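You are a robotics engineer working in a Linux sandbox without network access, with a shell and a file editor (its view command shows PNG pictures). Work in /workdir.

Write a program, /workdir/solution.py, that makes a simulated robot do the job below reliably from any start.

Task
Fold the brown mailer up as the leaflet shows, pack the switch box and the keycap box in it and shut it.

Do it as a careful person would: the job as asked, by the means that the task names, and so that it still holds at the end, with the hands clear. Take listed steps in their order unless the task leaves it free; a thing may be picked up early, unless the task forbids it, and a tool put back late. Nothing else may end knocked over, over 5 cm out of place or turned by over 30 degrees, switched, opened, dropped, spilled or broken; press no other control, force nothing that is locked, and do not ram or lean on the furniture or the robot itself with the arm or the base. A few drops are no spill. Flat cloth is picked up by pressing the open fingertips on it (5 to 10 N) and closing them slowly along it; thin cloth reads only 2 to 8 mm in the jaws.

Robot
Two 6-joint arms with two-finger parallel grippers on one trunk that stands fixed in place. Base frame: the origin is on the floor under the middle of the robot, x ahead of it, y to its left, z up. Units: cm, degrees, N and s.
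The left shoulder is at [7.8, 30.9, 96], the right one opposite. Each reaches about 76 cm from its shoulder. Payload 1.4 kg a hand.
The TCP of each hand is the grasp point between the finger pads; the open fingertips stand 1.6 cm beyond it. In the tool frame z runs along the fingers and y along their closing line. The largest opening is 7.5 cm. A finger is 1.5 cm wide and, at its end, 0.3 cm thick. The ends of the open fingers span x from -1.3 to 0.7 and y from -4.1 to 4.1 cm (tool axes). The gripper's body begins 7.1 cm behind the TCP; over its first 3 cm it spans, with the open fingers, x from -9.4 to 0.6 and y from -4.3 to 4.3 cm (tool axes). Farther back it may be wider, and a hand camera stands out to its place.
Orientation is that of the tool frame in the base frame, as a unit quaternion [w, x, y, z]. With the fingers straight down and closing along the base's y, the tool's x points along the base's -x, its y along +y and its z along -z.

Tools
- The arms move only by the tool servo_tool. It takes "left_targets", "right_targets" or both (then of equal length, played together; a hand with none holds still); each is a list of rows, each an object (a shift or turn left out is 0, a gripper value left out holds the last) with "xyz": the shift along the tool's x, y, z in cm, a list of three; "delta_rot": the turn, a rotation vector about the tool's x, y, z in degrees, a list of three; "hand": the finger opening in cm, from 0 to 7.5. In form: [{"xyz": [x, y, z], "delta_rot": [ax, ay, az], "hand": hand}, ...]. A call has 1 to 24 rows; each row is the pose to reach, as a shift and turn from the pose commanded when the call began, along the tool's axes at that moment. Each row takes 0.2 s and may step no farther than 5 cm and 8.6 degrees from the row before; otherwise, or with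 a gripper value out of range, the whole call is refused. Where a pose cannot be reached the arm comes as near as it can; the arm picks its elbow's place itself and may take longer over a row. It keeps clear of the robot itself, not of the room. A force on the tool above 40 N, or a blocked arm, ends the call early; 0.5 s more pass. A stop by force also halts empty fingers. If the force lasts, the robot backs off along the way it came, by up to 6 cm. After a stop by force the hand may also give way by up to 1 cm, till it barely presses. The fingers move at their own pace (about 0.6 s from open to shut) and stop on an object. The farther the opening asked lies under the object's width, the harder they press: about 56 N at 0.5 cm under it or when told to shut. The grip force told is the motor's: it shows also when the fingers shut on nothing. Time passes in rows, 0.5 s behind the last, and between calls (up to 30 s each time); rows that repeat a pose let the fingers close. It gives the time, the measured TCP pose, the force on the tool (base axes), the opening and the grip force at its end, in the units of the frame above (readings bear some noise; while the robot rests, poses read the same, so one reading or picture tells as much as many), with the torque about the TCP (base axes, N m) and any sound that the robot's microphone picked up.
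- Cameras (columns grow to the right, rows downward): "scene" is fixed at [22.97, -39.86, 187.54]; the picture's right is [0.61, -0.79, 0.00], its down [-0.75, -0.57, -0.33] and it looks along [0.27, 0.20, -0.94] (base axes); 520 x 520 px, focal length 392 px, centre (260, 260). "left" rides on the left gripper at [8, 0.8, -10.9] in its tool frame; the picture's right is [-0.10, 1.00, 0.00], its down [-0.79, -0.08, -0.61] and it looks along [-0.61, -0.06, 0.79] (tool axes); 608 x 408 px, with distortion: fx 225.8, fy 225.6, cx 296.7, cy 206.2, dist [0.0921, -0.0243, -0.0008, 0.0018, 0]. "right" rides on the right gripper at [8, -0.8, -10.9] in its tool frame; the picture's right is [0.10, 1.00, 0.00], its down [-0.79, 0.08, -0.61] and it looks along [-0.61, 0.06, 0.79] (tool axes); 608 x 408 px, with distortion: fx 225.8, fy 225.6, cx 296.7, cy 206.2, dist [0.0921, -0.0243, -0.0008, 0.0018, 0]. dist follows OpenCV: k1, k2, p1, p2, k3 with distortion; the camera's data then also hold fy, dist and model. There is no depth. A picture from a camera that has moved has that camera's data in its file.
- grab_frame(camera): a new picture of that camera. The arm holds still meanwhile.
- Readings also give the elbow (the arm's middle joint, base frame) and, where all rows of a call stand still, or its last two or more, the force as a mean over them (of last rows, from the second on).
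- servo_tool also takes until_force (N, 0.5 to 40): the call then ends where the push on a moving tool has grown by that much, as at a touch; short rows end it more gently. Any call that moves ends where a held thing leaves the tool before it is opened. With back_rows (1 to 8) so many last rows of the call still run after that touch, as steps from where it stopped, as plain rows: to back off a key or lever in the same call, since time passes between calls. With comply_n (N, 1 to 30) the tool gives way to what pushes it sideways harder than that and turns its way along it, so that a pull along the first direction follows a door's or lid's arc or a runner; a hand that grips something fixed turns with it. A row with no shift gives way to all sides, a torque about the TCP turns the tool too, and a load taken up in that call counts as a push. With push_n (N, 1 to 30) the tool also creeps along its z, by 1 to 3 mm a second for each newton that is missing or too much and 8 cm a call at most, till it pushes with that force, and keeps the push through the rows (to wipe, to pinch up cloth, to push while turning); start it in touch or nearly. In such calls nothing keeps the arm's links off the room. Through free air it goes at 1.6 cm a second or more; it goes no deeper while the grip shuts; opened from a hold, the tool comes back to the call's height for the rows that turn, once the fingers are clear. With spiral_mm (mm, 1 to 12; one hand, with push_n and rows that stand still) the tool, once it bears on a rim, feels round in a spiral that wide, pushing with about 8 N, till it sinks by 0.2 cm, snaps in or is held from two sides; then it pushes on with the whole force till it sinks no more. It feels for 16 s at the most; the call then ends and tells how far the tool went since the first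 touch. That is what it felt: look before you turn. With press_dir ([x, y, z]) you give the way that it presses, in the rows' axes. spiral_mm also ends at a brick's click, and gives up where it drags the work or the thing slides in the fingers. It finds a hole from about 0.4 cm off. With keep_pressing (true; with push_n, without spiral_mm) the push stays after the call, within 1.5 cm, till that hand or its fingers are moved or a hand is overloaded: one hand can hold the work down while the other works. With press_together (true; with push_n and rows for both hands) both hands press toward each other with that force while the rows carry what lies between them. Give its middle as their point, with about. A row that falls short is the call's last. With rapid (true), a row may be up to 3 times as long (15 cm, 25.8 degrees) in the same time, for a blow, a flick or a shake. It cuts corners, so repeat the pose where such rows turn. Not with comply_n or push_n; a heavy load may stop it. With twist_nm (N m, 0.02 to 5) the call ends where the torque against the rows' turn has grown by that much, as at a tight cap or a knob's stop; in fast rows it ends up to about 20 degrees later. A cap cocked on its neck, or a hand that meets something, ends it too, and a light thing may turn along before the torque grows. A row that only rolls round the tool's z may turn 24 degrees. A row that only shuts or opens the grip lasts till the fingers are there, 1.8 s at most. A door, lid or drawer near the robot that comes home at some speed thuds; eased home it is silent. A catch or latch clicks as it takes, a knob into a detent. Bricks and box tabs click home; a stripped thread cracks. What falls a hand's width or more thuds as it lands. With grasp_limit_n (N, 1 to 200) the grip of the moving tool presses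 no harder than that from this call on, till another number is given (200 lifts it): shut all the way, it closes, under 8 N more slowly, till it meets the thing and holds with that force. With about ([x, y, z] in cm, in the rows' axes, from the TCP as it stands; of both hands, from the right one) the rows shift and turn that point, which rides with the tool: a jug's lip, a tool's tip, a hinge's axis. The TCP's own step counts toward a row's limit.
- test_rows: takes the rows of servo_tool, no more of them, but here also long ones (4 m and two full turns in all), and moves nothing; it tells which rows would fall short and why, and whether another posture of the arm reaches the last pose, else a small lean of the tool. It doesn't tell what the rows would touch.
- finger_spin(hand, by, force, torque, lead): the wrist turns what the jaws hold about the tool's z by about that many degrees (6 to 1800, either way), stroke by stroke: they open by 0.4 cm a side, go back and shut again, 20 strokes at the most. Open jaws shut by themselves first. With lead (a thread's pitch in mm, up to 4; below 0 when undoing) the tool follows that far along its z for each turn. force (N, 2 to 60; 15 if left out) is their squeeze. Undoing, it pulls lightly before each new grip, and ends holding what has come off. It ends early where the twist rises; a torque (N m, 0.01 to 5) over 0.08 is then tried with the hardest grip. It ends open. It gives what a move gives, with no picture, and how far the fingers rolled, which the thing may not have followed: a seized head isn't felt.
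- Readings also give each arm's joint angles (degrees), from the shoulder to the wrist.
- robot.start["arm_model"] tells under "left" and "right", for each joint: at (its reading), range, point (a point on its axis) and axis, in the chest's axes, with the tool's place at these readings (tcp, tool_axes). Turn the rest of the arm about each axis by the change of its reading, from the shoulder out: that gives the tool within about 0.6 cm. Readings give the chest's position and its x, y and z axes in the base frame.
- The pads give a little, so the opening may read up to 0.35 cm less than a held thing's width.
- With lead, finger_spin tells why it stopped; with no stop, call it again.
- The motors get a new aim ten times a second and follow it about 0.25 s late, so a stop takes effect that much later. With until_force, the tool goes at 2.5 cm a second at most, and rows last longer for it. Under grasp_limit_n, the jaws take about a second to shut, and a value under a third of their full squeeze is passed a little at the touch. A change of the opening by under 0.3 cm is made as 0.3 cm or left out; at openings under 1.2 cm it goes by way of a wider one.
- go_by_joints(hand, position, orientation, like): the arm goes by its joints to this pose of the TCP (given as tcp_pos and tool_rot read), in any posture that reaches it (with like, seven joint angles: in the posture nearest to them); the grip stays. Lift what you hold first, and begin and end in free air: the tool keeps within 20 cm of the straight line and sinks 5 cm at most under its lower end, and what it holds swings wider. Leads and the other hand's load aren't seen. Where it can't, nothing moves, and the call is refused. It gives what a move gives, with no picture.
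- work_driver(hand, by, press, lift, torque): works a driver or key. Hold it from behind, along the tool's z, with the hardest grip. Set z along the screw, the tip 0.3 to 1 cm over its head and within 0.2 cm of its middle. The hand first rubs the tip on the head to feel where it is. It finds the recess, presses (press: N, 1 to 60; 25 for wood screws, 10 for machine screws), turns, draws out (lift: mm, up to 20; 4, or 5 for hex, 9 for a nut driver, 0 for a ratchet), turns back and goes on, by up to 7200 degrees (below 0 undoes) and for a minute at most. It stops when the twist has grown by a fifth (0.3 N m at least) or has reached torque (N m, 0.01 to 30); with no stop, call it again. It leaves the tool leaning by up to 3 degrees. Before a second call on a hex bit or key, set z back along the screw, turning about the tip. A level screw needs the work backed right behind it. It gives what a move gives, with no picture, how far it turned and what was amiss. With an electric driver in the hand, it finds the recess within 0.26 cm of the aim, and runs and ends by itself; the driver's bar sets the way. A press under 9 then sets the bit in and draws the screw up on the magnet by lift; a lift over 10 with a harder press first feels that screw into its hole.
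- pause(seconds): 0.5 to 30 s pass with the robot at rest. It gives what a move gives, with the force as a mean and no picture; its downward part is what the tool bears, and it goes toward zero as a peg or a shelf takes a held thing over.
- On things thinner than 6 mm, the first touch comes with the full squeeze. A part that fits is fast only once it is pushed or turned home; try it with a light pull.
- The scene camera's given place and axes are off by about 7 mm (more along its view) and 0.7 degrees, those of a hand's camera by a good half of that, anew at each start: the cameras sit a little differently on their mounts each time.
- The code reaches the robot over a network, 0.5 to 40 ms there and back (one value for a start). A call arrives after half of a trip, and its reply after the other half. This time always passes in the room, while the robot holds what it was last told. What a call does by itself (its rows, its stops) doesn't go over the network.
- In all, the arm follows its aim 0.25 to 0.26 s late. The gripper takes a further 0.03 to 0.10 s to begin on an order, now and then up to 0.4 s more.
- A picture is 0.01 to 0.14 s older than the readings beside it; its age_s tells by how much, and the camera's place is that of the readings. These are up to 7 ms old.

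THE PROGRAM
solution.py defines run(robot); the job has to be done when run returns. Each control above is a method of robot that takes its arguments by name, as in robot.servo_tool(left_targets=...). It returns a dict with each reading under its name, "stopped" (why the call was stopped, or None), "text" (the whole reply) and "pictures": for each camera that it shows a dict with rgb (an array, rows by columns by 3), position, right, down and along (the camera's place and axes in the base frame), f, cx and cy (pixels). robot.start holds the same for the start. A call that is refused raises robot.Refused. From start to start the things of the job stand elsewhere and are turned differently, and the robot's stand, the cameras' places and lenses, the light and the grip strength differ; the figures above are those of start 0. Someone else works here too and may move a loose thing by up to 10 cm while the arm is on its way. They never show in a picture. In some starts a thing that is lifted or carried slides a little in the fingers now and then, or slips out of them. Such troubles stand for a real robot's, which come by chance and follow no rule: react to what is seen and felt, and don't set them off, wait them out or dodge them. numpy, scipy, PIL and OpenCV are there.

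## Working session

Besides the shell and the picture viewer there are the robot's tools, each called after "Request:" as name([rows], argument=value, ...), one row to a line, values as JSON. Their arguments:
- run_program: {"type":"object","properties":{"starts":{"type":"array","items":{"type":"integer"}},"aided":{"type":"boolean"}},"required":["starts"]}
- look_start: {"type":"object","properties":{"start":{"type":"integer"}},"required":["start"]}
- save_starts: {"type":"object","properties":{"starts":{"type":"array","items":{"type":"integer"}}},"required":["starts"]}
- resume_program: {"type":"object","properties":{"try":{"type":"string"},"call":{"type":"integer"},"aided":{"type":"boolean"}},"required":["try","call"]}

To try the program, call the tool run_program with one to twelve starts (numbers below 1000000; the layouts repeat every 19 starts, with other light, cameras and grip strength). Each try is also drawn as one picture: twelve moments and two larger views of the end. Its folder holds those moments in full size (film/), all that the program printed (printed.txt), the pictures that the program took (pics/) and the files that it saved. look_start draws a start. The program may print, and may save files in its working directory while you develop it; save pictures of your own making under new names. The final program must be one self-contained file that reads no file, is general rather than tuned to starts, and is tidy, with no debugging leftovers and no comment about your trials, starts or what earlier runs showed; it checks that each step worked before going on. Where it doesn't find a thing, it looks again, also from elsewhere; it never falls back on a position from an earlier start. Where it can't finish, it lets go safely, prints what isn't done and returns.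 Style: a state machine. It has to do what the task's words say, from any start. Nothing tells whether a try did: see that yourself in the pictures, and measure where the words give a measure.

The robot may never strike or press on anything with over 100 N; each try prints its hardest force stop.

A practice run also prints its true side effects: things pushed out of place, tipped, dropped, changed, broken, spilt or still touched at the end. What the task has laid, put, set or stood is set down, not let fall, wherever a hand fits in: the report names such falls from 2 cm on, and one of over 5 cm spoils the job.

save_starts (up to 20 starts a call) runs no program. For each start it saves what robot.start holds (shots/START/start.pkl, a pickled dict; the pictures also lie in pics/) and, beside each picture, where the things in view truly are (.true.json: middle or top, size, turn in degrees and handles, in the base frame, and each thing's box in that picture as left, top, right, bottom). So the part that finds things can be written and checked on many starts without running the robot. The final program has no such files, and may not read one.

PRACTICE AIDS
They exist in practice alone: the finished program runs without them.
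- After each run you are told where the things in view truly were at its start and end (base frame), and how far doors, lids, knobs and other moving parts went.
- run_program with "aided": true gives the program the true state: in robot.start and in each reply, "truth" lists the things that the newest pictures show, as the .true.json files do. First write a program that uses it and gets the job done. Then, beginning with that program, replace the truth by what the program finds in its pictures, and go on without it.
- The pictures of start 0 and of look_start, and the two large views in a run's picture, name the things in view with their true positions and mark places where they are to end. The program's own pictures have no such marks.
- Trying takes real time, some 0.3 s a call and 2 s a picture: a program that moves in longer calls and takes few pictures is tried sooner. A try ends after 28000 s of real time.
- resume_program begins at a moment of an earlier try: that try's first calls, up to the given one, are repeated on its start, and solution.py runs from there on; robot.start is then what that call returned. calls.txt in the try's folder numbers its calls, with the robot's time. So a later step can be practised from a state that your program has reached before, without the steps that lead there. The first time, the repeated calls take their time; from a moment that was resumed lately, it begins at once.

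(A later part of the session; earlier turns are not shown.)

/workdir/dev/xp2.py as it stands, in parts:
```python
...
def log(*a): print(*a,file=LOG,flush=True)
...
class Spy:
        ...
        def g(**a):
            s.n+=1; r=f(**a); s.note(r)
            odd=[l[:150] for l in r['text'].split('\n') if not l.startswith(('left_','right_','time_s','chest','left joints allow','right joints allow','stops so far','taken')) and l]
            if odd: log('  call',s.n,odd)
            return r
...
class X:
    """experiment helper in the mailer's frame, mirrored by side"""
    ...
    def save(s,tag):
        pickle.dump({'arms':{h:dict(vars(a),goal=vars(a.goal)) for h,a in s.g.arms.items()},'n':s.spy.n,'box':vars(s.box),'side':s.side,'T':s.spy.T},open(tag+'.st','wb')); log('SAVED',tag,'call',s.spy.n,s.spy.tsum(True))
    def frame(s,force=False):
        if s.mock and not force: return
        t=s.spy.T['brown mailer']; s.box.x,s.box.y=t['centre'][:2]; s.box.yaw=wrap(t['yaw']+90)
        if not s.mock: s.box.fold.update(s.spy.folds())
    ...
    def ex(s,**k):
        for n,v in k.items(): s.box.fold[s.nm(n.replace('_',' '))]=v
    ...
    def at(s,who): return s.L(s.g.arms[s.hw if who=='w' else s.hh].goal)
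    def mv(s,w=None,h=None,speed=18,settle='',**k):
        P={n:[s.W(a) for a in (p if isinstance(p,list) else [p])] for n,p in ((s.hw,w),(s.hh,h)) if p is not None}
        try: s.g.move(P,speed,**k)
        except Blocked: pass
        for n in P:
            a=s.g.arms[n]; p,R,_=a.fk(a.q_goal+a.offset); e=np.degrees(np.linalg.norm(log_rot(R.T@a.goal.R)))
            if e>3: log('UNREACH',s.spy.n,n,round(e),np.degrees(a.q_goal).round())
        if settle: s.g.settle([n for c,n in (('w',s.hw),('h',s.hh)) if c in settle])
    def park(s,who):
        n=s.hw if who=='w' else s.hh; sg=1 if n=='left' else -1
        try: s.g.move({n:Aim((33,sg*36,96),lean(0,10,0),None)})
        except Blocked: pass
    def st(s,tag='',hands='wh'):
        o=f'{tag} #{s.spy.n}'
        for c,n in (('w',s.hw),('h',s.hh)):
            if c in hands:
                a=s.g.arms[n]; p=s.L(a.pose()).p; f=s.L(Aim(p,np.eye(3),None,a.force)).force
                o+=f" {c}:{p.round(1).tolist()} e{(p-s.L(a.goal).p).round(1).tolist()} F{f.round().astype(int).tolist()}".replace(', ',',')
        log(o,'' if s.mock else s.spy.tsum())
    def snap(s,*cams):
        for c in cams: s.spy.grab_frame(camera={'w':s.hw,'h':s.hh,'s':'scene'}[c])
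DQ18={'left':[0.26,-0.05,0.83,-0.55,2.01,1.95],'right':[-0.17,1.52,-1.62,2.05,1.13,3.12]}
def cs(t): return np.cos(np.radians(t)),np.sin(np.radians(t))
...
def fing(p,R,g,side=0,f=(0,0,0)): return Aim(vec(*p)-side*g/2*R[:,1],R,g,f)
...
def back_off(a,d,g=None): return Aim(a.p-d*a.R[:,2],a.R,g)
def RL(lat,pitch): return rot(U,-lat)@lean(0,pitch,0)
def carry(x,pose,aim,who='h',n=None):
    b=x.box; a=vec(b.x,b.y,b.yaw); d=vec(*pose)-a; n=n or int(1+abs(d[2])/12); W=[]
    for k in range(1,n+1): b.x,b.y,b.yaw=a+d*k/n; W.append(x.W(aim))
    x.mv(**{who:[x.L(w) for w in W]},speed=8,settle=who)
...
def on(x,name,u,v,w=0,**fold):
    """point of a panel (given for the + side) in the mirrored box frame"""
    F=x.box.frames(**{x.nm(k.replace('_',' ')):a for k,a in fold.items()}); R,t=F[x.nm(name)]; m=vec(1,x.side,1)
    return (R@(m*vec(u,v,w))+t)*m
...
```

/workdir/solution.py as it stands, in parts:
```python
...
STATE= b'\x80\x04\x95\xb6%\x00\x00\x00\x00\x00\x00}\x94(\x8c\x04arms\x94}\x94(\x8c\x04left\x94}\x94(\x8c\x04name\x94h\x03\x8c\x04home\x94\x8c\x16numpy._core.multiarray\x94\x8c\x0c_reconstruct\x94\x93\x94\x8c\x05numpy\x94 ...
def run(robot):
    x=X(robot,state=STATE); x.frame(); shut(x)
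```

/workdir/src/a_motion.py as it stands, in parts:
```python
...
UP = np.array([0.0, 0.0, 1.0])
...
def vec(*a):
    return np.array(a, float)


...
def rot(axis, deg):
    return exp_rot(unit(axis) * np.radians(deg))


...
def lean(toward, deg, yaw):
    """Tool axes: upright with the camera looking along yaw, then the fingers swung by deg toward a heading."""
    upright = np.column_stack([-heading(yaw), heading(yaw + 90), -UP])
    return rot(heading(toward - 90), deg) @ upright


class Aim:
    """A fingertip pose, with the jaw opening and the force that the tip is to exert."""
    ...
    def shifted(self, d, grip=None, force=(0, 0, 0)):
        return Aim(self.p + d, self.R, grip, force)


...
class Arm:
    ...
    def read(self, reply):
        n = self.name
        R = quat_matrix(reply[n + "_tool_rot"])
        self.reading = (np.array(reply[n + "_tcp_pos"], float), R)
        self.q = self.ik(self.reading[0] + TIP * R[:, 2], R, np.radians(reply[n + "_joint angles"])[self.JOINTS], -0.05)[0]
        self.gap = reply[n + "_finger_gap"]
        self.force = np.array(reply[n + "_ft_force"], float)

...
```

View /workdir/tmp/a.png

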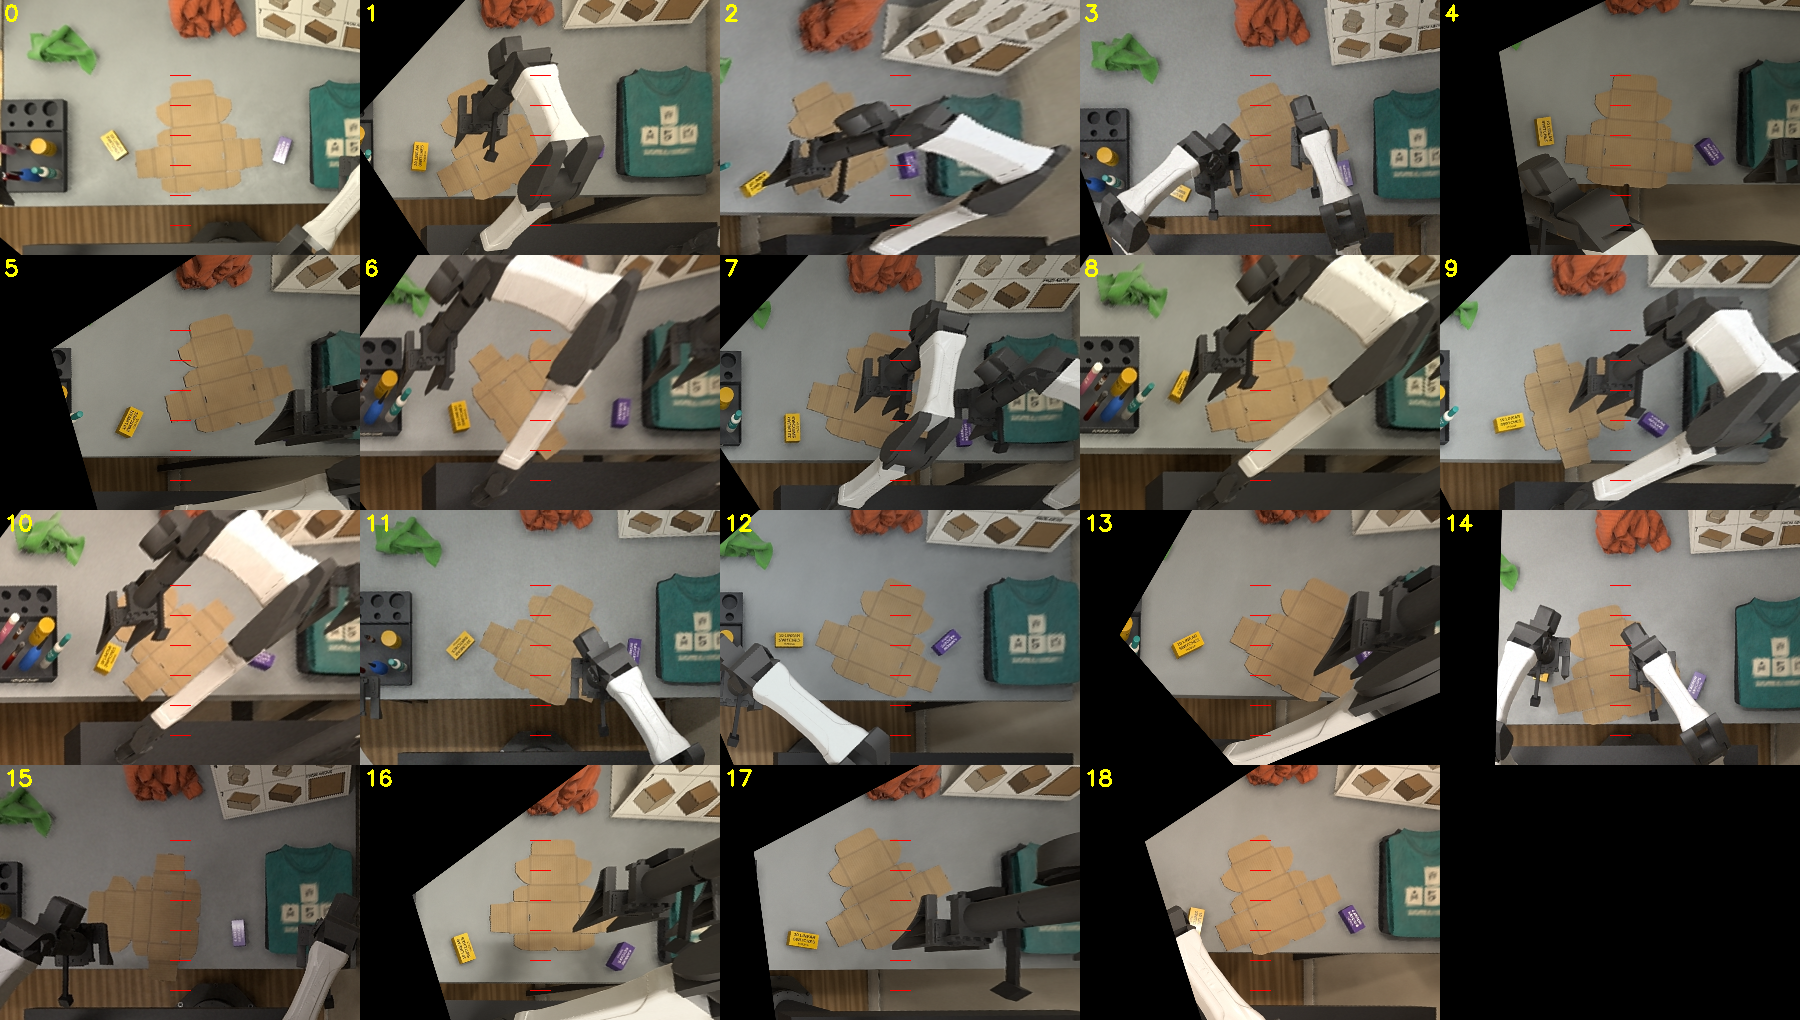

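```bash
cd /workdir; for f in e1 e2 e4 e5; do echo "#### $f"; cat dev/$f.py | cut -c1-220; done; ls runs/0{0,1,2}*/log.txt 2>/dev/null | tr '\n' ' '; for r in runs/00[2-9]* runs/01[0-4]*; do echo $r $(grep -c . $r/solution.py) $(grep -A12 '^def run' $r/solution.py | md5sum | cut -c1-6); done
```

```text
#### e1
def run(robot):
    x=X(robot,DQ18)
    RL=lean(-75,33,-75)
    x.mv(l=Aim((0,20,12),RL,0),r=Aim(vec(-14,-8,12),lean(0,12,-90),7.5))
    H=vec(3.5,-2,.4)
    x.mv(l=Aim(H+UP,RL,0),settle='l')
    x.mv(l=[Aim(H,RL),Aim(H,RL,None,(-1,0,-12))],speed=2)
    for ln,N,g in [(4,6,4)]:
        x.frame(); log('VAR',ln,N,g)
        RR=lean(0,ln,-90); o=(g/2+.3)*RR[:,1]*np.sign(RR[0,1])   # from the heel to the middle
        P=lambda u,z,f=(0,0,0),gr=None: Aim(vec(u,-3,z)+o,RR,gr,f)
        x.mv(r=P(-12,3,gr=g)); x.mv(r=P(-11.7,1),settle='r'); x.snap('r')
        x.mv(r=[P(-11.7,0),P(-11.7,0,(0,0,-1.5))],speed=2)
        x.mv(r=[P(-11.2,0,(1,0,-1.5)),P(-11.2,0,(N,0,-1.5))],speed=1); x.st('c')
        for th in [0,3,6,9,12,16,20,25,30,40]:
            c,s=np.cos(np.radians(th)),np.sin(np.radians(th))
            x.mv(r=[P(-5.45-5.75*c,5.75*s,(N*c+s,0,-N*s+c*min(1,th/6)))],speed=2); x.st(f'd{th}','r')
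            if th in(9,20,40): x.snap('r','l')
        x.mv(r=[P(-13,3.5),P(-13,6)],speed=6); x.st('e','r')
    x.st()
#### e2
def run(robot):
    x=X(robot,DQ18)
    RH=lean(50,22,0)
    H=vec(0,3,.3)
    ln,N,g=4,4,3
    RL=lean(-90,ln,-20); RL=lean(-90,ln,0); o=(g/2+.3)*RL[:,1]*-np.sign(RL[1,1])
    P=lambda v,z,f=(0,0,0),gr=None: Aim(vec(-2.5,v,z)+o,RL,gr,f)
    x.mv(l=P(22,8,gr=g),r=Aim(H+(0,-5,10),RH,0))
    x.mv(r=Aim(H+UP,RH,0),l=P(21.8,1),settle='lr')
    x.mv(r=[Aim(H,RH),Aim(H,RH,None,(0,1,-10))],speed=2)
    x.mv(l=[P(21.8,0),P(21.8,0,(0,0,-1.5))],speed=2)
    x.mv(l=[P(21.25,0,(0,-1,-1.5)),P(21.25,0,(0,-N,-1.5))],speed=1); x.st('c')
    for th in [0,4,8,12,16,20,25,30,40,50,60]:
        c,s=np.cos(np.radians(th)),np.sin(np.radians(th)); n=N*min(1,max(0,(40-th)/20))
        x.mv(l=[P(8.85+12.1*c+.3,12.1*s,(0,-n*c-s,-n*s+c*min(1,th/10)))],speed=4); x.st(f'd{th}','l')
        if th in(12,30,60): x.snap('l','r')
    x.st()
#### e4
def run(robot):
    x=X(robot,DQ18); x.M=(np.eye(3),vec(0,0,74)); out=[]
    def shot():
        pic=x.spy.grab_frame(camera='left')['pictures']['left']; out.append((pic,{h:(a.pose().p,a.pose().R,a.gap,a.reading) for h,a in x.g.arms.items()}))
    x.mv(l=Aim((36,14,25),lean(-90,35,90-180),7.5),r=Aim((34,-12,20),lean(0,0,0),0),settle='lr'); shot()
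    x.mv(l=Aim((36,8,25),lean(-90,75,-90),7.5),settle='l'); shot()
    x.mv(l=Aim((36,2,33),lean(-90,90,-90),7.5),settle='l'); shot()
    x.mv(r=Aim((36,-16,20),lean(0,0,90),0),settle='r'); shot()
    x.mv(r=Aim((36,-16,20),lean(0,0,90),7.5),settle='r'); x.mv(r=Aim((36,-16,20),lean(0,0,90),7.5)); shot()
    x.mv(r=Aim((36,-22,20),lean(0,0,-70),7.5),settle='r'); shot()
    pickle.dump(out,open('shots.pk','wb'))
#### e5
def run(robot):
    x=X(robot,DQ18); x.M=(np.eye(3),vec(0,0,74))
    def M():
        t=[t for t in x.spy.truth if t['name']=='brown mailer'][0]; return vec(*t['centre'][:2],t['yaw'])
    s=1
    for ln,g,F,sp in [(20,0,4,4),(20,0,8,4),(20,0,8,1.5),(20,0,8,10),(20,7,8,4),(8,0,8,4),(8,7,8,4),(40,0,7,4)]:
        R=lean(35,ln,35); m=M(); p=vec(m[0]+1,m[1],.3+.6*np.sin(np.radians(ln))); d=s*vec(0,5,0); s=-s
        x.mv(r=[Aim(p+4*UP,R,g),Aim(p+UP,R,g)],settle='r')
        x.mv(r=[Aim(p,R),Aim(p,R,None,(0,0,-F))],speed=2); p0=x.g.arms['right'].pose().p; f0=x.g.arms['right'].force
        x.mv(r=Aim(p+d,R,None,(0,0,-F)),speed=sp); p1=x.g.arms['right'].pose().p
        log(ln,g,F,sp,'tip',(p1-p0).round(2),'blank',(M()-m).round(1),'F',f0,x.g.arms['right'].force)
        x.mv(r=[Aim(p1-x.M[1],R),Aim(p1-x.M[1]+3*UP,R)],speed=6)
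runs/003_start18/log.txt runs/004_start18/log.txt runs/005_start18/log.txt runs/006_start18/log.txt runs/007_start18/log.txt runs/008_start18/log.txt runs/009_start18/log.txt runs/010_start18/log.txt runs/011_start18/log.txt runs/012_start18/log.txt runs/013_start18/log.txt runs/014_start18/log.txt runs/015_start18/log.txt runs/016_start18/log.txt runs/017_start18/log.txt runs/018_start18/log.txt runs/019_start18/log.txt runs/020_start18/log.txt runs/021_start18/log.txt runs/022_start18/log.txt runs/023_start18/log.txt runs/024_start18/log.txt runs/025_start18/log.txt runs/026_start14/log.txt runs/026_start18/log.txt runs/026_start6/log.txt runs/027_start18/log.txt runs/028_start18/log.txt runs/029_start18/log.txt runs/002_start18 72 2d3abc
runs/003_start18 91 8beb49
runs/004_start18 144 71da29
runs/005_start18 145 71da29
runs/006_start18 148 71da29
runs/007_start18 143 039e55
runs/008_start18 146 fae3dc
runs/009_start18 253 04267d
runs/010_start18 255 04267d
runs/011_start18 258 66c829
runs/012_start18 260 fa9a84
runs/013_start18 260 c7d7fa
runs/014_start18 260 93599d
```

```bash
cd /workdir; for r in 010 012 013 014 015; do echo "## $r"; grep -v '^  call' runs/${r}_start18/log.txt | cut -c1-150 | sed -n '2,9p'; done; echo; sed -n '/^def run/,$p' runs/026_start14/solution.py | cut -c1-200; cat runs/026_start14/log.txt | cut -c1-200 | head -30; sed -n '/^def run/,$p' runs/027_start18/solution.py | cut -c1-220;
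```

```text
## 010
b #5 l:[0.89 5.97 0.31] e[-0.1 -0.  -0.2] F[ 1.  1. 13.] r:[-8.41 -4.93  0.66] e[-0.4  0.1 -0.2] F[-4. -1.  6.] M46.7,-5.1,74.1 25 t0 
SAVED a call 6
c #7 r:[-7.31 -4.98  0.77] e[-0.1  0.  -0. ] F[-4. -1.  3.] M46.8,-5.1,74.1 25 t0 
c #8 r:[-7.25 -4.97  0.76] e[-0.  0. -0.] F[-8.  0.  1.] M46.8,-5.1,74.1 25 t0 
c #10 r:[-6.86 -5.21  0.83] e[ 0.4 -0.2  0.1] F[-8. -1.  2.] M47.0,-5.0,74.1 26 t0 
d #11 r:[-6.64 -5.28  1.12] e[ 0.6 -0.3  0.1] F[-1. -2. -5.] M47.1,-5.0,74.1 27 t0 F=2 
d #12 r:[-3.73 -5.54  3.07] e[ 3.5 -0.5  1.8] F[-0. -1. -2.] M47.2,-5.0,74.1 27 t0 F=1 
d #14 r:[-3.   -5.46  3.74] e[ 4.2 -0.5  2. ] F[-1. -1. -1.] M47.2,-5.0,74.1 27 t0 F=1 
## 012
c #12 l:[ 3.65 -2.35  0.68] e[0. 0. 0.] F[1. 1. 2.] r:[-9.14 -3.08  0.09] e[0. 0. 0.] F[ 0. -0. -1.] M46.7,-5.2,74.1 25 t0 
d0 #13 r:[-3.2  -3.29  2.16] e[ 5.7 -0.3  2. ] F[ 2. -1. -2.] M49.3,-3.9,74.1 27 t0 F=1 
d3 #14 r:[-2.62 -3.35  2.69] e[ 6.3 -0.3  2.2] F[-0.  0. -2.] M49.3,-3.9,74.1 27 t0 F=1 
d6 #15 r:[-2.14 -3.37  3.37] e[ 6.7 -0.4  2.6] F[ 6.  1. -3.] M49.3,-3.9,74.1 27 t0 F=1 
d9 #16 r:[-2.08 -3.33  3.53] e[ 6.8 -0.3  2.5] F[ 1. -0. -3.] M49.3,-3.9,74.1 27 t0 F=1 
d12 #19 r:[-2.34 -3.36  3.51] e[ 6.4 -0.4  2.2] F[-1.  1. -2.] M49.3,-3.9,74.1 27 t0 F=1 
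d16 #20 r:[-2.34 -3.31  3.9 ] e[ 6.3 -0.3  2.2] F[ 1.  0. -2.] M49.3,-3.9,74.1 27 t0 F=1 
d20 #21 r:[-2.47 -3.27  4.06] e[ 6.1 -0.3  1.9] F[-3. -1. -2.] M49.3,-3.9,74.1 27 t0 F=1 
## 013
c #12 l:[ 3.71 -2.66  0.9 ] e[0. 0. 0.] F[ 1. -1.  0.] r:[-9.18 -2.93  0.08] e[0. 0. 0.] F[ 0. -0. -1.] M46.7,-5.2,74.2 25 t0 
d0 #13 r:[-3.77 -3.38  1.72] e[ 5.1 -0.4  1.6] F[-1. -1. -2.] M48.8,-4.1,74.2 26 t0 
d3 #14 r:[-3.42 -3.39  2.31] e[ 5.5 -0.4  1.8] F[-1. -0. -2.] M48.8,-4.1,74.2 26 t0 
d6 #15 r:[-2.9  -3.41  2.86] e[ 6.  -0.4  2.1] F[-1.  1. -3.] M48.8,-4.1,74.2 26 t0 
d9 #16 r:[-2.92 -3.41  2.93] e[ 5.9 -0.4  1.9] F[-0.  0. -2.] M48.8,-4.1,74.2 26 t0 
d12 #19 r:[-2.82 -3.47  3.29] e[ 6.  -0.5  1.9] F[ 0.  1. -2.] M48.8,-4.1,74.2 26 t0 
d16 #20 r:[-3.15 -3.48  3.47] e[ 5.5 -0.5  1.7] F[ 0.  0. -2.] M48.8,-4.1,74.2 26 t0 
d20 #21 r:[-3.16 -3.41  3.68] e[ 5.4 -0.4  1.5] F[ 0. -0. -3.] M48.8,-4.1,74.2 26 t0 
## 014
c #11 l:[ 3.16 -1.92  0.14] e[-0.3  0.1 -0.3] F[-0.  3. 15.] r:[-8.82 -3.19  0.06] e[ 0.1 -0.2 -0.1] F[-12.   0.   3.] M46.8,-5.1,74.1 25 t0 
d0 #12 r:[-8.8  -3.21  0.11] e[ 0.1 -0.2 -0. ] F[-8. -0.  1.] M46.8,-5.1,74.1 25 t0 
d3 #13 r:[-8.72 -3.22  0.2 ] e[ 0.2 -0.2 -0.3] F[-8.  0. -2.] M46.8,-5.1,74.1 25 t0 
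d6 #14 r:[-8.67 -3.22  0.66] e[ 0.2 -0.2 -0.1] F[-2.  0. -5.] M46.8,-5.1,74.1 25 t0 F=4 
d9 #15 r:[-8.67 -3.22  0.81] e[ 0.2 -0.2 -0.2] F[-4. -0. -3.] M46.8,-5.1,74.2 25 t0 F=6 
d12 #18 r:[-8.65 -3.12  0.95] e[ 0.1 -0.1 -0.4] F[-6. -1. -5.] M46.8,-5.1,74.2 25 t0 F=7 
d16 #19 r:[-8.62 -3.22  1.09] e[ 0.1 -0.2 -0.7] F[-6.  0. -5.] M46.8,-5.1,74.2 25 t0 F=8 
d20 #20 r:[-8.59 -3.2   1.44] e[-0.  -0.2 -0.7] F[-4. -1. -5.] M46.8,-5.1,74.2 25 t1 F=9 B=1 
## 015
d0 #9 l:[-2.57 19.41  0.11] e[-0.1 -0.  -0. ] F[1. 5. 2.] M46.7,-5.1,74.1 25 t0 
d4 #10 l:[-2.53 19.37  0.86] e[-0.  -0.1 -0.1] F[-1.  6. -3.] M46.7,-5.1,74.1 25 t0 Li=1 Lt=1 Lo=2 
d8 #11 l:[-2.54 19.27  1.71] e[-0.  -0.1 -0.1] F[-0.  5. -3.] M46.7,-5.1,74.1 25 t0 Li=3 Lt=3 Lo=4 
d12 #12 l:[-2.53 19.09  2.56] e[-0.  -0.1 -0.1] F[-1.  6. -1.] M46.7,-5.1,74.1 25 t0 Li=6 Lt=6 Lo=6 
d16 #15 l:[-2.52 18.87  3.28] e[-0.  -0.1 -0.2] F[ 0.  4. -3.] M46.8,-5.1,74.1 25 t0 Li=8 Lt=8 Lo=7 
d20 #16 l:[-2.04 17.08  4.43] e[ 0.5 -1.6  0.2] F[ 0.  1. -3.] M46.8,-5.1,74.1 25 t0 
d25 #17 l:[-1.97 16.13  5.55] e[ 0.5 -2.2  0.3] F[ 1. -0. -2.] M46.8,-5.1,74.1 25 t0 
d30 #18 l:[-2.06 16.26  6.4 ] e[ 0.4 -1.6  0.2] F[ 0.  1. -4.] M46.8,-5.1,74.1 25 t0 

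def run(robot):
    g=Rig(robot); rs=np.random.RandomState(1); D=[]; g.robot=Spy(robot)
    Arm.PLAY=Arm.PLAY*0
    def go(P,speed):
        try: g.move(P,speed)
        except Blocked: pass
        D.append({h:(a.q_goal.copy(),a.q.copy(),a.force.copy(),g.reply[h+'_torque'],g.reply['time_s']) for h,a in g.arms.items()})
    def mir(a,h): return a if h=='left' else Aim(MIR@a.p,MIR@a.R@MIR)
    for p,R in (((40,22,88),lean(0,10,0)),((58,18,86),lean(-80,45,10)),((44,20,85),lean(0,40,0)),((48,20,90),lean(-90,25,-90))):
        for k in range(26):
            s=[2.5,2.5,2.5,1,.3][k%5]
            if s>2: a=Aim(vec(*p)+rs.uniform(-s,s,3),exp_rot(rs.uniform(-.08,.08,3))@R)
            else: a=Aim(a.p+rs.uniform(-s,s,3),a.R)
            go({h:mir(a,h) for h in HANDS},18 if k%2==0 else 4)
            if k%13==12:
                g.take(robot.pause(seconds=3)); D.append({h:(a_.q_goal.copy(),a_.q.copy(),a_.force.copy(),g.reply[h+'_torque'],-1) for h,a_ in g.arms.items()})
    pickle.dump(D,open('D.pkl','wb'))
JOB=type('J',(),{'box':Mailer(200,0,0)})
  call 29 ['stopped in row 2 (right hand): the force on the tool passed its limit at 40 N (the readings are from after the stop); the commanded pose is now the me']
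  call 30 ['stopped in row 4 (right hand): the force on the tool passed its limit at 40 N (the readings are from after the stop); the commanded pose is now the me']
  call 31 ['stopped in row 2 (right hand): the force on the tool passed its limit at 40 N (the readings are from after the stop); the commanded pose is now the me']
  call 36 ['stopped in row 1 (right hand): the force on the tool passed its limit at 40 N (the readings are from after the stop); the commanded pose is now the me']
  call 40 ['stopped in row 2 (right hand): the force on the tool passed its limit at 40 N (the readings are from after the stop); the commanded pose is now the me']
  call 42 ['stopped in row 2 (right hand): the force on the tool passed its limit at 40 N (the readings are from after the stop); the commanded pose is now the me']
  call 43 ['stopped in row 2 (right hand): the force on the tool passed its limit at 40 N (the readings are from after the stop); the commanded pose is now the me']
def run(robot):
    x=X(robot,state=STATE); x.ex(front=85)
    for t in (100,120,135,146): x.ex(front=t); x.mv(h=P(t,0,-3,f=3),speed=4)
    x.st('d','h'); x.spy.pause(seconds=12); x.st('held','h')
    x.ex(front=90); x.mv(h=[P(t,0,-3,f=1) for t in (120,90)],speed=4)
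    carry(x,(45,-2,15),P(88,0,-3)); x.st('turned','h'); x.save('a')
    x.mv(h=tilt(P(88,0,-3),12),speed=5,settle='h'); x.st('tilted','h')
    x.mv(w=Wg(12,out=4).shifted(6*UP,4)); x.mv(w=Wg(12,out=4),settle='w'); x.snap('w'); x.mv(w=Wg(12),speed=4); x.st('under'); x.snap('w'); log(x.spy.T.get('brown mailer left lid wing',{}).get('centre'))
    x.mv(h=P(88,0,-3),w=Wg(9),speed=4,settle='h'); x.st('lowered')
    x.mv(h=[P(88,3,-3)]*3+[P(88,3,-3).shifted(8*UP)]); x.st('let go'); x.frame()
    RH=lean(0,15,0); H=vec(0,-1,.45)
    x.mv(h=[Aim(H+10*UP,RH,7),Aim(H+2.5*UP,RH,7)],settle='h'); x.mv(h=[Aim(H,RH),Aim(H,RH,None,(0,0,-12))],speed=2); x.st('holding'); x.save('b')
    for b in (15,25,40,55,40,28):
        x.ex(back=b); x.mv(w=Wg(b),speed=5); x.st(f'b{b}','w')
    RH=lean(0,10,0); H2=vec(0,-16.5,.45); RH2=lean(90,25,90)
    x.mv(h=[Aim(H+UP,RH),Aim(H+9*UP,RH)]); x.frame(); x.mv(h=[Aim(H2+9*UP,RH2),Aim(H2+2*UP,RH2)],settle='h'); x.mv(h=[Aim(H2,RH2),Aim(H2,RH2,None,(0,0,-12))],speed=2); x.st('holding'); x.save('c')
    def Wp(b):
        a=Wg(min(b,90)); 
        if b<=90: return a
        d=a.R[:,2]; return fing(vec(5.15,12.65,.15)+rot(V,-b)@vec(11.9,0,-.15)+2*d,a.R,4,1)
    for b in (50,70,90,110,125,140):
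        x.ex(back=b); x.mv(w=Wp(b),speed=5); x.st(f'b{b}','w')
    x.snap('w','s')
```

```bash
cd /workdir; grep -v '^  call' runs/014_start18/log.txt | cut -c1-150 | tail -7; grep -v '^  call' runs/015_start18/log.txt | cut -c1-150 | tail -3; for r in 021 022 023 024 025; do grep -q 'back' runs/${r}_start18/log.txt && { echo "## $r"; grep -v '^  call' runs/${r}_start18/log.txt | sed -E 's/ [lrwh]:\[.*F\[[^]]*\]//' | tr '\n' '|' | cut -c1-900; echo; }; done; grep -n 'def mv' -A12 dev/xp.py | cut -c1-200; cat dev/plan.py | cut -c1-200 | head -60
```

```text
d16 #19 r:[-8.62 -3.22  1.09] e[ 0.1 -0.2 -0.7] F[-6.  0. -5.] M46.8,-5.1,74.2 25 t0 F=8 
d20 #20 r:[-8.59 -3.2   1.44] e[-0.  -0.2 -0.7] F[-4. -1. -5.] M46.8,-5.1,74.2 25 t1 F=9 B=1 
d25 #23 r:[-4.7  -3.45  3.28] e[ 3.7 -0.5  0.7] F[ 1.  0. -3.] M46.8,-5.1,74.1 25 t0 
d30 #24 r:[-3.71 -3.37  3.92] e[ 4.4 -0.4  0.9] F[ 1. -0. -3.] M46.8,-5.1,74.1 25 t0 
d40 #25 r:[-3.59 -3.49  4.67] e[ 4.  -0.5  0.8] F[-5. -0. -1.] M46.8,-5.1,74.1 25 t0 
e #28 r:[-10.64  -3.29   6.11] e[ 0.1 -0.3 -0.1] F[ 2.  0. -3.] M46.8,-5.1,74.1 25 t0 
 #28 l:[ 3.2  -1.94  0.14] e[-0.3  0.1 -0.3] F[-1.  2. 14.] r:[-10.64  -3.29   6.11] e[ 0.1 -0.3 -0.1] F[ 2.  0. -3.] M46.8,-5.1,74.1 25 t0 
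d50 #22 l:[-2.37 14.61  9.42] e[ 0.1 -0.5  0. ] F[-5.  6.  1.] M46.8,-5.1,74.1 25 t0 
d60 #23 l:[-2.39 12.65 10.65] e[ 0.1 -0.8  0. ] F[-4.  5. -0.] M46.8,-5.1,74.1 25 t0 
 #25 l:[-2.39 12.65 10.65] e[ 0.1 -0.8  0. ] F[-4.  5. -0.] r:[-0.34  2.92 -0.01] e[-0.3 -0.1 -0.3] F[-1. -0. 12.] M46.8,-5.1,74.1 25 t0 
## 021
under #15 M41.3,-2.1,74.1 12 t0 |d0 #17 M41.3,-2.1,74.1 12 t0 F=6 |d6 #18 M41.3,-2.1,74.1 12 t0 F=10 |d12 #19 M41.3,-2.1,74.1 12 t0 F=14 |back #20 M41.3,-2.1,74.1 12 t0 F=1 |d20 #21 M41.4,-2.0,74.1 12 t0 F=19 |back #22 M41.4,-2.0,74.1 12 t0 F=6 |d30 #23 M41.5,-2.0,74.1 12 t0 F=27 |back #24 M41.5,-2.0,74.1 12 t0 F=10 |later #25 M41.5,-2.0,74.1 12 t0 F=10 |d45 #26 M41.7,-1.9,74.1 13 t0 F=32 |back #27 M41.7,-1.9,74.1 13 t0 F=12 |d60 #28 M41.8,-1.9,74.1 14 t0 F=48 |back #29 M41.8,-1.9,74.1 14 t0 F=21 |d75 #30 M41.9,-1.8,74.1 14 t0 F=54 |back #31 M41.9,-1.8,74.1 14 t0 F=29 |later #34 M41.9,-1.8,74.1 14 t0 F=29 |SAVED b call 34|

## 022
pinch #40 M46.0,-1.0,74.2 8 t0 F=35 |75 #42 M46.6,-0.1,74.1 10 t0 F=57 |turned #46 M48.2,0.1,74.1 -41 t0 F=55 |d90 #49 M49.5,-3.7,74.2 -44 t0 F=23 |back #52 M49.5,-3.7,74.2 -44 t0 F=23 |d90 #54 M49.5,-3.7,74.2 -44 t0 F=23 |held #55 M49.5,-3.7,74.2 -44 t0 F=23 |back #58 M49.5,-3.7,74.2 -44 t0 F=23 |d105 #60 M49.5,-3.7,74.2 -44 t0 F=23 |back #63 M49.5,-3.7,74.2 -44 t0 F=23 |d120 #65 M49.7,-3.9,74.2 -44 t0 F=23 |back #68 M50.0,-4.1,74.2 -44 t0 F=23 |d120 #71 M50.0,-4.1,74.2 -44 t0 F=23 |held #72 M50.0,-4.1,74.2 -44 t0 F=23 |back #75 M50.1,-4.2,74.2 -44 t0 F=23 |d135 #78 M50.9,-5.0,74.2 -47 t0 F=19 |back #81 M51.0,-5.1,74.2 -47 t0 F=23 |d145 #83 M51.8,-5.7,74.7 -48 t6 F=19 |back #86 M51.8,-5.8,74.2 -48 t0 F=23 |later #91 M51.8,-5.8,74.2 -48 t0 F=23 |SAVED c call 91|

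## 023
pinch #36 M42.2,-1.9,74.2 15 t0 F=39 |75 #40 M42.6,-1.7,74.2 14 t0 F=73 |turned #44 M45.1,1.4,74.4 -45 t1 F=71 Ro=1 B=1 RBe=1 |SAVED t call 46|d90 #47 M44.9,1.3,74.3 -46 t1 F=86 Ro=1 RBe=1 |eased #48 M44.7,1.3,74.1 -46 t0 F=49 Ro=1 RBe=1 |back #50 M44.7,1.3,74.1 -46 t0 F=42 Ro=1 RBe=1 |d90 #52 M44.7,1.4,74.2 -45 t0 F=87 RBe=1 |held #53 M44.6,1.4,74.2 -45 t0 F=87 RBe=1 |eased #54 M44.7,1.5,74.2 -46 t0 F=49 RBe=1 |back #56 M44.7,1.5,74.2 -46 t0 F=49 RBe=1 |d110 #58 M44.6,1.6,74.2 -46 t0 F=108 RBe=1 |eased #59 M44.6,1.7,74.2 -46 t0 F=69 RBe=1 |back #61 M44.6,1.6,74.2 -46 t0 F=55 RBe=1 |d130 #63 M44.9,1.7,74.1 -47 t0 F=128 RBe=1 |eased #64 M44.8,1.7,74.2 -46 t0 F=88 RBe=1 |back #66 M44.8,1.6,74.2 -46 t0 F=66 RBe=1 |d130 #69 M44.7,2.3,74.1 -46 t0 F=129 RBe=1 |held #70 M44.7,2.3,74.1 -46 t0 F=129 RBe=1 |eased #71 M44.7,2.3,74.2 -46 t0 F=90 RBe=1 |back #73 M44.7,2.3,74.1 -46 t0 F=76 RBe=1 |d145

## 024
d #47 M44.9,1.7,74.1 -47 t0 F=133 RBe=1 |held #48 M44.9,1.7,74.1 -47 t0 F=133 RBe=1 |held #49 M44.9,1.8,74.1 -47 t0 F=134 RBe=1 |held #50 M44.9,1.8,74.1 -47 t0 F=134 RBe=1 |back #52 M44.3,2.1,74.2 -46 t0 F=80 Ro=1 RBe=1 |+5 #54 M44.3,2.1,74.2 -46 t0 F=80 Ro=1 RBe=1 |+5 #55 M44.3,2.1,74.2 -46 t0 F=80 Ro=1 RBe=1 |+10 #56 M44.3,2.1,74.2 -46 t0 F=80 Ro=1 RBe=1 |+10 #57 M44.3,2.1,74.2 -46 t0 F=80 Ro=1 RBe=1 |+30 #58 M44.3,2.1,74.2 -46 t0 F=80 Ro=1 RBe=1 |+30 #59 M44.3,2.1,74.2 -46 t0 F=80 Ro=1 RBe=1 |+30 #60 M44.3,2.1,74.2 -46 t0 F=80 Ro=1 RBe=1 |+30 #61 M44.3,2.1,74.2 -46 t0 F=80 Ro=1 RBe=1 |+30 #62 M44.3,2.1,74.2 -46 t0 F=80 Ro=1 RBe=1 |+30 #63 M44.3,2.1,74.2 -46 t0 F=80 Ro=1 RBe=1 |SAVED u call 64|unfold #65 M44.7,2.1,74.2 -46 t0 F=65 RBe=1 |back #67 M44.7,2.1,74.2 -46 t0 F=69 RBe=1 |unfold #69 M44.8,2.3,74.6 -46 t5 F=50 RBe=1 |back #71 M44.8,2.3,74.2 -46 t0 F=70 RBe=1 |

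41:    def mv(s,l=None,r=None,speed=18,settle='',**k):
42-        P={h:[s.W(a) for a in (p if isinstance(p,list) else [p])] for h,p in (('left',l),('right',r)) if p is not None}
43-        try: s.g.move(P,speed,**k)
44-        except Blocked: pass
45-        for h in P:
46-            a=s.g.arms[h]; p,R,_=a.fk(a.q_goal+a.offset); e=np.degrees(np.linalg.norm(log_rot(R.T@a.goal.R)))
47-            if e>3: log('UNREACH',h,round(e),np.degrees(a.q_goal).round())
48-        if settle: s.g.settle([h for h in HANDS if h[0] in settle])
49-    def st(s,tag='',hands='lr'):
50-        o=f'{tag} #{s.spy.n}'
51-        for h in HANDS:
52-            if h[0] in hands:
53-                a=s.g.arms[h]; o+=f" {h[0]}:{(s.M[0].T@(a.pose().p-s.M[1])).round(2)} e{(s.M[0].T@-a.miss()).round(1)} F{(s.M[0].T@a.force).round(0)}"
"""offline search of hand orientations (left hand; mirror for right)"""
import sys,pickle,numpy as np,cv2
sys.path.insert(0,'/workdir/dev')
exec(open('/workdir/src/a_motion.py').read()); exec(open('/workdir/src/b_model.py').read())
from hand import *
np.set_printoptions(suppress=True,linewidth=200,precision=2)
ST=pickle.load(open('/workdir/shots/18/start.pkl','rb')); A=Arm('left',ST)
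_q=np.degrees(A.home); _P=A.points; _h=np.array([A.axes[1][1],-A.axes[1][0],0.])
_W=_P[4]+A.axes[4]*np.dot(_P[5]-_P[4],A.axes[4]); WL=A.R0.T@(_W-A.p0)
_pl=lambda p:np.array([np.dot(p-_P[0],_h),p[2]])
S0,E0,K0,W0=map(_pl,(_P[1],_P[2],_P[3],_W)); L1,L2,L3=[np.linalg.norm(v) for v in (E0-S0,K0-E0,W0-K0)]
_a=lambda v:np.degrees(np.arctan2(v[...,0],v[...,1]))
def aik(p,R):
    """vectorised joint angles (deg) and the least margin to the limits"""
    W=p+R@WL; d=W[...,:2]-_P[0][:2]; r=np.linalg.norm(d,axis=-1); h=np.concatenate([d/r[...,None],0*r[...,None]],-1); n=np.cross(UP,h); z=R[...,2]
    q1=-np.degrees(np.arctan2(d[...,1],d[...,0]))
    zn=(z*n).sum(-1); zp=np.stack([(z*h).sum(-1),z[...,2]],-1); zp/=np.linalg.norm(zp,axis=-1)[...,None]+1e-9
    K=np.stack([r,W[...,2]],-1)-L3*zp; D=np.linalg.norm(K-S0,axis=-1)
    c=(D*D-L1*L1-L2*L2)/(2*L1*L2); e=np.degrees(np.arccos(np.clip(c,-1,1))); a1=_a(K-S0)-np.degrees(np.arctan2(L2*np.sin(np.radians(e)),L1+L2*np.cos(np.radians(e))))
    q2=_q[1]+a1-_a(E0-S0); q4=_q[2]+e-(_a(K0-E0)-_a(E0-S0)); q5=_q[3]+wrap(_a(zp)-a1-e-(_a(W0-K0)-_a(K0-E0)))
    q6=90+np.degrees(np.arcsin(zn))
    ax=np.cross(n,z); ax/=np.linalg.norm(ax,axis=-1)[...,None]
    q7=np.degrees(np.arctan2((R[...,1]*ax).sum(-1),(R[...,0]*ax).sum(-1)))
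    q=np.stack([q1,q2,q4,q5,q6,q7],-1); lim=np.degrees(A.limits).copy(); lim[2]=(22,160)
    m=np.minimum(q-lim[:,0],lim[:,1]-q).min(-1); return q,np.where(c>1,-50,m)
PT={}
for n,(_,_,_,o) in PANELS.items():
    o=np.array(o,'f4'); g=np.stack(np.meshgrid(*[np.linspace(a,b,int((b-a)/.5)+2) for a,b in zip(o.min(0),o.max(0))]),-1).reshape(-1,2)
    g=g[[cv2.pointPolygonTest(o,(float(a),float(b)),True)>-.05 for a,b in g]]; PT[n]=np.c_[g,np.full(len(g),.15)]
U,V=vec(1,0,0),vec(0,1,0)
def cs(t): return np.cos(np.radians(t)),np.sin(np.radians(t))
if __name__=='__main__':
    rs=np.random.RandomState(0); print(WL,L1,L2,L3)
    for k in range(5):
        q=A.home+rs.uniform(-.5,.5,6); p,R,_=A.fk(q); print(np.degrees(q),aik(p,R)[0]-np.degrees(q))
from scipy.ndimage import distance_transform_edt
import functools
LO=vec(-14,-11,-28); RES=.2; SH=(140,110,165)
def _field(P):
    G=np.ones(SH,bool); i=np.round((P-LO)/RES).astype(int); G[tuple(i.T)]=False
    return np.minimum(distance_transform_edt(G)*RES,4).astype('f4')
BP=np.vstack([BODY,cam(1)]); FB=_field(BP)
def _dense():
    P=[]
    for h in np.arange(0,8.01,.15):
        xl,t=np.interp(h,H,XL),np.interp(h,H,TH)
        P+=[(x,y,-h) for x in np.linspace(xl,.6,int((.6-xl)/.15)+2) for y in np.linspace(0,t,int(t/.15)+2)]
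    return np.array(P)
FD=_dense()
@functools.lru_cache(None)
def FF(g): return _field(np.vstack([FD+(0,g/2,0),FD*(1,-1,1)-(0,g/2,0)]))
GRID=np.array([(t,d,y) for d in range(0,71,10) for t in (range(-180,180,15) if d else [0]) for y in range(-180,180,15)],float)
RS=np.array([lean(*g) for g in GRID])
def cloud(fold,skip=()):
    m=Mailer(0,0,0); m.fold.update(fold)
    return np.vstack([PT[n]@r.T+t for n,(r,t) in m.frames().items() if n not in skip])
def look(F,Q):
    i=np.clip(((Q-LO)/RES+.5).astype('i4'),0,np.array(SH)-1); return F[i[...,0],i[...,1],i[...,2]].min(-1)
def clear(p,fold,Rs,g=0,skip=(),extra=None):
    """finger clearance, body clearance, body height over table"""
```

```bash
cd /workdir; cat > dev/j1.py <<'E'
def peel(x,N=4,top=60,lat=8,pit=5,which='front',speed=4):
    uu=-7.3 if which=='front' else 7.3
    R=RL(lat,pit); g=4.5
    def E(th,out=0,z=0,n=0,t=0,down=0):
        c,s=cs(th); return fing((uu,8.5+(4.8+out)*c+.15*s,.15+(4.8+out)*s-.15*c+z),R,g,1,(0,-n*c-t*s,-n*s+t*c-down))
    x.mv(w=[E(0,1,8),E(0,.8,1.2)],settle='w'); x.mv(w=[E(0,.8),E(0,.8,down=1.5)],speed=2); x.st('down','w')
    x.mv(w=[E(0,0,n=1,down=1.5),E(0,0,n=N,down=1.5)],speed=1.5); x.st('in','w')
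    for ths in ((0,5,10),(20,30),(40,50),(top,)):
        x.ex(**{which+'_ear':ths[-1]}); x.mv(w=[E(t,n=N,t=min(t/15,1.2)) for t in ths],speed=speed); x.st(f'th{ths[-1]}','w')
    x.ex(**{which+'_ear':20}); x.mv(w=[E(top,0),E(top,2,2)],speed=8); x.st('off','w'); x.snap('w')
def run(robot):
    x=X(robot,DQ18); x.side=-1
    RH=RL(-15,14); H=vec(-3,-3,.35)
    x.mv(h=[Aim(H+10*UP,RH,0),Aim(H+1.5*UP,RH,0)],settle='h'); x.mv(h=[Aim(H,RH),Aim(H,RH,None,(0,0,-12))],speed=2); x.st('holding'); x.save('a')
    peel(x); x.save('b')
E
dev/mk j1
```

```text
holding #7|down #12|in #13|th10 #14|th30 #15|th50 #16|th60 #17|off #18|
```

Request:
run_program(starts=[18], aided=true)

```text
start 18: the program ran to its end; ended at 24 s after 18 calls; force stops 0; side effects: mailer is still touched; picture: runs/054_start18/film.png
truly, at the start (base frame, cm): brown mailer middle [46.7, -5.1, 74.1], turned -65.0 degrees; switch box middle [43.2, 23.0, 74.8], turned 169.0 degrees; brown mailer inside top [47.1, -4.9, 74.3], turned -65.0 degrees; keycap box middle [44.4, -28.8, 74.8], turned -149.0 degrees; screen spray middle [44.0, 45.6, 79.5], turned -90.0 degrees; air blower middle [43.5, 52.3, 79.8], turned -90.0 degrees; red lens brush middle [43.0, 58.8, 78.8], turned -90.0 degrees; putty pot middle [52.5, 48.3, 76.9], turned -90.0 degrees; folded teal t-shirt middle [56.4, -52.6, 76.9], turned -89.0 degrees; lens fluid bottle middle [53.0, 55.3, 77.4], turned -90.0 degrees; folded black t-shirt middle [58.1, -52.1, 74.9], turned -91.0 degrees; cleaning caddy middle [53.3, 52.8, 75.2], turned -90.0 degrees; brown mailer left inner wall middle [39.2, 11.3, 74.1], turned to -0.0 degrees (shut 90.0, open 0.0); brown mailer left wall top middle [40.5, 8.5, 74.1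], turned to -0.0 degrees (shut 90.0, open 0.0); brown mailer right front ear middle [44.1, -18.2, 74.1], turned to -0.0 degrees (shut 90.0, open 0.0)
truly, at the end (base frame, cm): brown mailer middle [46.7, -5.1, 74.1], turned -65.0 degrees; switch box middle [43.2, 23.0, 74.8], turned 169.0 degrees; brown mailer inside top [47.1, -5.0, 74.3], turned -65.0 degrees; keycap box middle [44.4, -28.8, 74.8], turned -149.0 degrees; brown mailer front wall middle [39.5, -8.5, 74.1], turned to 0.0 degrees (shut 90.0, open 0.0); brown mailer right front ear middle [44.0, -18.0, 75.2], turned to 26.4 degrees (shut 90.0, open 0.0); brown mailer left front ear middle [35.1, 1.3, 74.2], turned to 0.0 degrees (shut 90.0, open 0.0); brown mailer left outer wall middle [41.8, 5.6, 74.1], turned to 0.0 degrees (shut 90.0, open 0.0); brown mailer back wall middle [54.1, -1.7, 74.2], turned to -0.0 degrees (shut 90.0, open 0.0); brown mailer right outer wall middle [51.7, -15.8, 74.2], turned to 0.0 degrees (shut 90.0, open 0.0); brown mailer left wall top middle [40.5, 8.5, 74.2], turned to -0.0 degrees (shut 90.0, open 0.0); brown mailer right wall top middle [53.0, -18.7, 74.2], turned to -0.0 degrees (shut 90.0, open 0.0); brown mailer left back ear middle [49.4, 7.9, 74.1], turned to 0.0 degrees (shut 90.0, open 0.0); brown mailer right inner wall middle [54.3, -21.6, 74.2], turned to -0.0 degrees (shut 90.0, open 0.0); brown mailer left inner wall middle [39.2, 11.3, 74.2], turned to -0.0 degrees (shut 90.0, open 0.0); brown mailer right back ear middle [58.4, -11.6, 74.2], turned to -0.0 degrees (shut 90.0, open 0.0)
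truly, parts that move: brown mailer left inner wall turns from 90 (shut) to 0 (open) degrees: -0 at the start, -0 to -0 on the way, -0 at the end; brown mailer left wall top turns from 90 (shut) to 0 (open) degrees: -0 at the start, -0 to -0 on the way, -0 at the end; brown mailer right front ear turns from 90 (shut) to 0 (open) degrees: -0 at the start, -0 to 59.2 on the way, 26.4 at the end; brown mailer front wall turns from 90 (shut) to 0 (open) degrees: 0 at the start, 0 to 0 on the way, 0 at the end; brown mailer left front ear turns from 90 (shut) to 0 (open) degrees: -0 at the start, -0 to -0 on the way, 0 at the end; brown mailer left outer wall turns from 90 (shut) to 0 (open) degrees: -0 at the start, -0 to -0 on the way, 0 at the end; brown mailer back wall turns from 90 (shut) to 0 (open) degrees: -0 at the start, -0 to -0 on the way, -0 at the end; brown mailer left back ear turns from 90 (shut) to 0 (open) degrees: 0 at the start, 0 to 0 on the way, 0 at the end
```

```bash
cd /workdir; dev/see 1 1
```

```text
holding #7 w:[-35.9,37.8,20.0] e[0.0,-0.0,0.0] F[0,0,-1] h:[-3.2,-3.4,0.1] e[-0.2,-0.4,-0.2] F[-1,-2,15] M46.7,-5.1,0.1 25
SAVED a call 7 M46.7,-5.1,0.1 25
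down #11 w:[-7.4,11.8,0.1] e[-0.1,-0.1,-0.2] F[-3,-1,4] M46.7,-5.1,0.1 25
in #12 w:[-7.4,10.7,0.2] e[-0.1,-0.3,-0.1] F[0,4,1] M46.7,-5.1,0.1 25
th10 #13 w:[-7.4,10.7,0.8] e[-0.1,-0.3,-0.3] F[1,4,-3] M46.7,-5.1,0.1 25 fe-=6
th30 #14 w:[-7.3,10.2,2.6] e[-0.0,-0.3,-0.1] F[2,4,-3] M46.7,-5.1,0.1 25 fe-=28
th50 #15 w:[-7.3,9.3,3.7] e[-0.0,-0.2,-0.3] F[0,4,-1] M46.7,-5.1,0.1 25 fe-=46
th60 #16 w:[-7.3,8.5,4.3] e[-0.0,-0.3,-0.2] F[-3,2,2] M46.7,-5.1,0.1 25 fe-=59
off #17 w:[-7.2,9.9,8.1] e[0.1,0.1,-0.1] F[0,-1,-3] M46.7,-5.1,0.1 25 fe-=26
SAVED b call 18 M46.7,-5.1,0.1 25 fe-=26
```

```bash
cd /workdir; python3 - <<'E'
s=open('dev/j1.py').read()
open('dev/xp2.py','a').write(s[:s.index('def run')])
E
cat > dev/j2.py <<'E'
def Eh(x,th,e,g,p0=45,r=2.2,f=0,dn=0):
    return Aim(on(x,'front ear',-7.4,8.5+r,.15-dn,front_ear=e,front=th),rot(V,th)@RL(90-e,p0),g,(0,0,-f))
def Pw(th,g,v=3,f=0,hand=None):
    c,s=cs(th); return Aim((-5.15-2.2*c,v,.15+2.2*s),rot(V,(hand or th)-90)@lean(-90,25,-90),g,(0,0,-f))
def run(robot):
    x=X(robot,state=STATE); x.frame(); x.ex(front_ear=26)
    R=RL(48,45); a=fing((-7.4,11.2,.75),R,3,1)
    x.mv(w=[back_off(a,9,3),back_off(a,4,3)],settle='w'); x.mv(w=a,speed=5); x.st('under','w'); x.snap('w')
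    x.mv(w=[Eh(x,0,42,0)]*5); x.st('pinched','w'); log(x.g.arms[x.hw].gap); x.ex(front_ear=42)
    for ts in ((15,30),(45,),(60,),(72,)):
        x.ex(front=ts[-1]); x.mv(w=[Eh(x,t,42,0,f=min(t/15,2)) for t in ts],speed=4); x.st(f'F{ts[-1]}')
    x.ex(front=33); x.mv(w=[Eh(x,50,42,0),Eh(x,33,42,0)]+[Eh(x,33,42,3)]*3+[back_off(Eh(x,33,42,3),6)],speed=8); x.st('off'); x.snap('w'); x.ex(front_ear=20)
    a=x.at('h'); x.mv(h=[a.shifted(UP),a.shifted(9*UP)]); x.park('h'); x.frame(); x.save('c')
    a=Pw(36,3.5,hand=45); x.mv(w=[back_off(a,9,3.5),back_off(a,5,3.5)],settle='w'); x.mv(w=a,speed=6); x.mv(w=[Pw(45,0)]*4); x.st('wall','w'); x.ex(front=45)
    x.mv(w=[Pw(60,0,f=2),Pw(75,0,f=2)],speed=5); x.ex(front=75); x.st('75','w')
    carry(x,(45,0,-43),Pw(60,0),'w'); x.st('turned','w')
    for t in (75,100,120,135,146): x.ex(front=t); x.mv(w=Pw(t,0,f=3),speed=4); x.st(f'F{t}','w')
    x.ex(front=90); x.mv(w=[Pw(t,0,f=1) for t in (120,90)]+[Pw(90,3)]*3,speed=4); x.st('back','w'); x.save('d')
E
dev/mk j2 runs/054_start18/b.st
```

```text
CLOSE 23 {r:table: 0.5}|under #23|CLOSE 25 {rf:fe-: 0.8}|pinched #25|0.0|F30 #26|F45 #27|F60 #28|CLOSE 29 {r:ik: -7.8}|UNREACH 29 right 8 [ 6. 76. 38. 81. 63. 19.]|F72 #29|off #30|CLOSE 40 {rf:F: 0.4}|wall #40|75 #41|CLOSE 42 {rf:fe-: 0.5}|turned #45|CLOSE 46 {rf:F: 0.4}|F75 #46|F100 #47|F120 #48|F135 #49|CLOSE 50 {r:table: 0.8}|F146 #50|back #51|
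```

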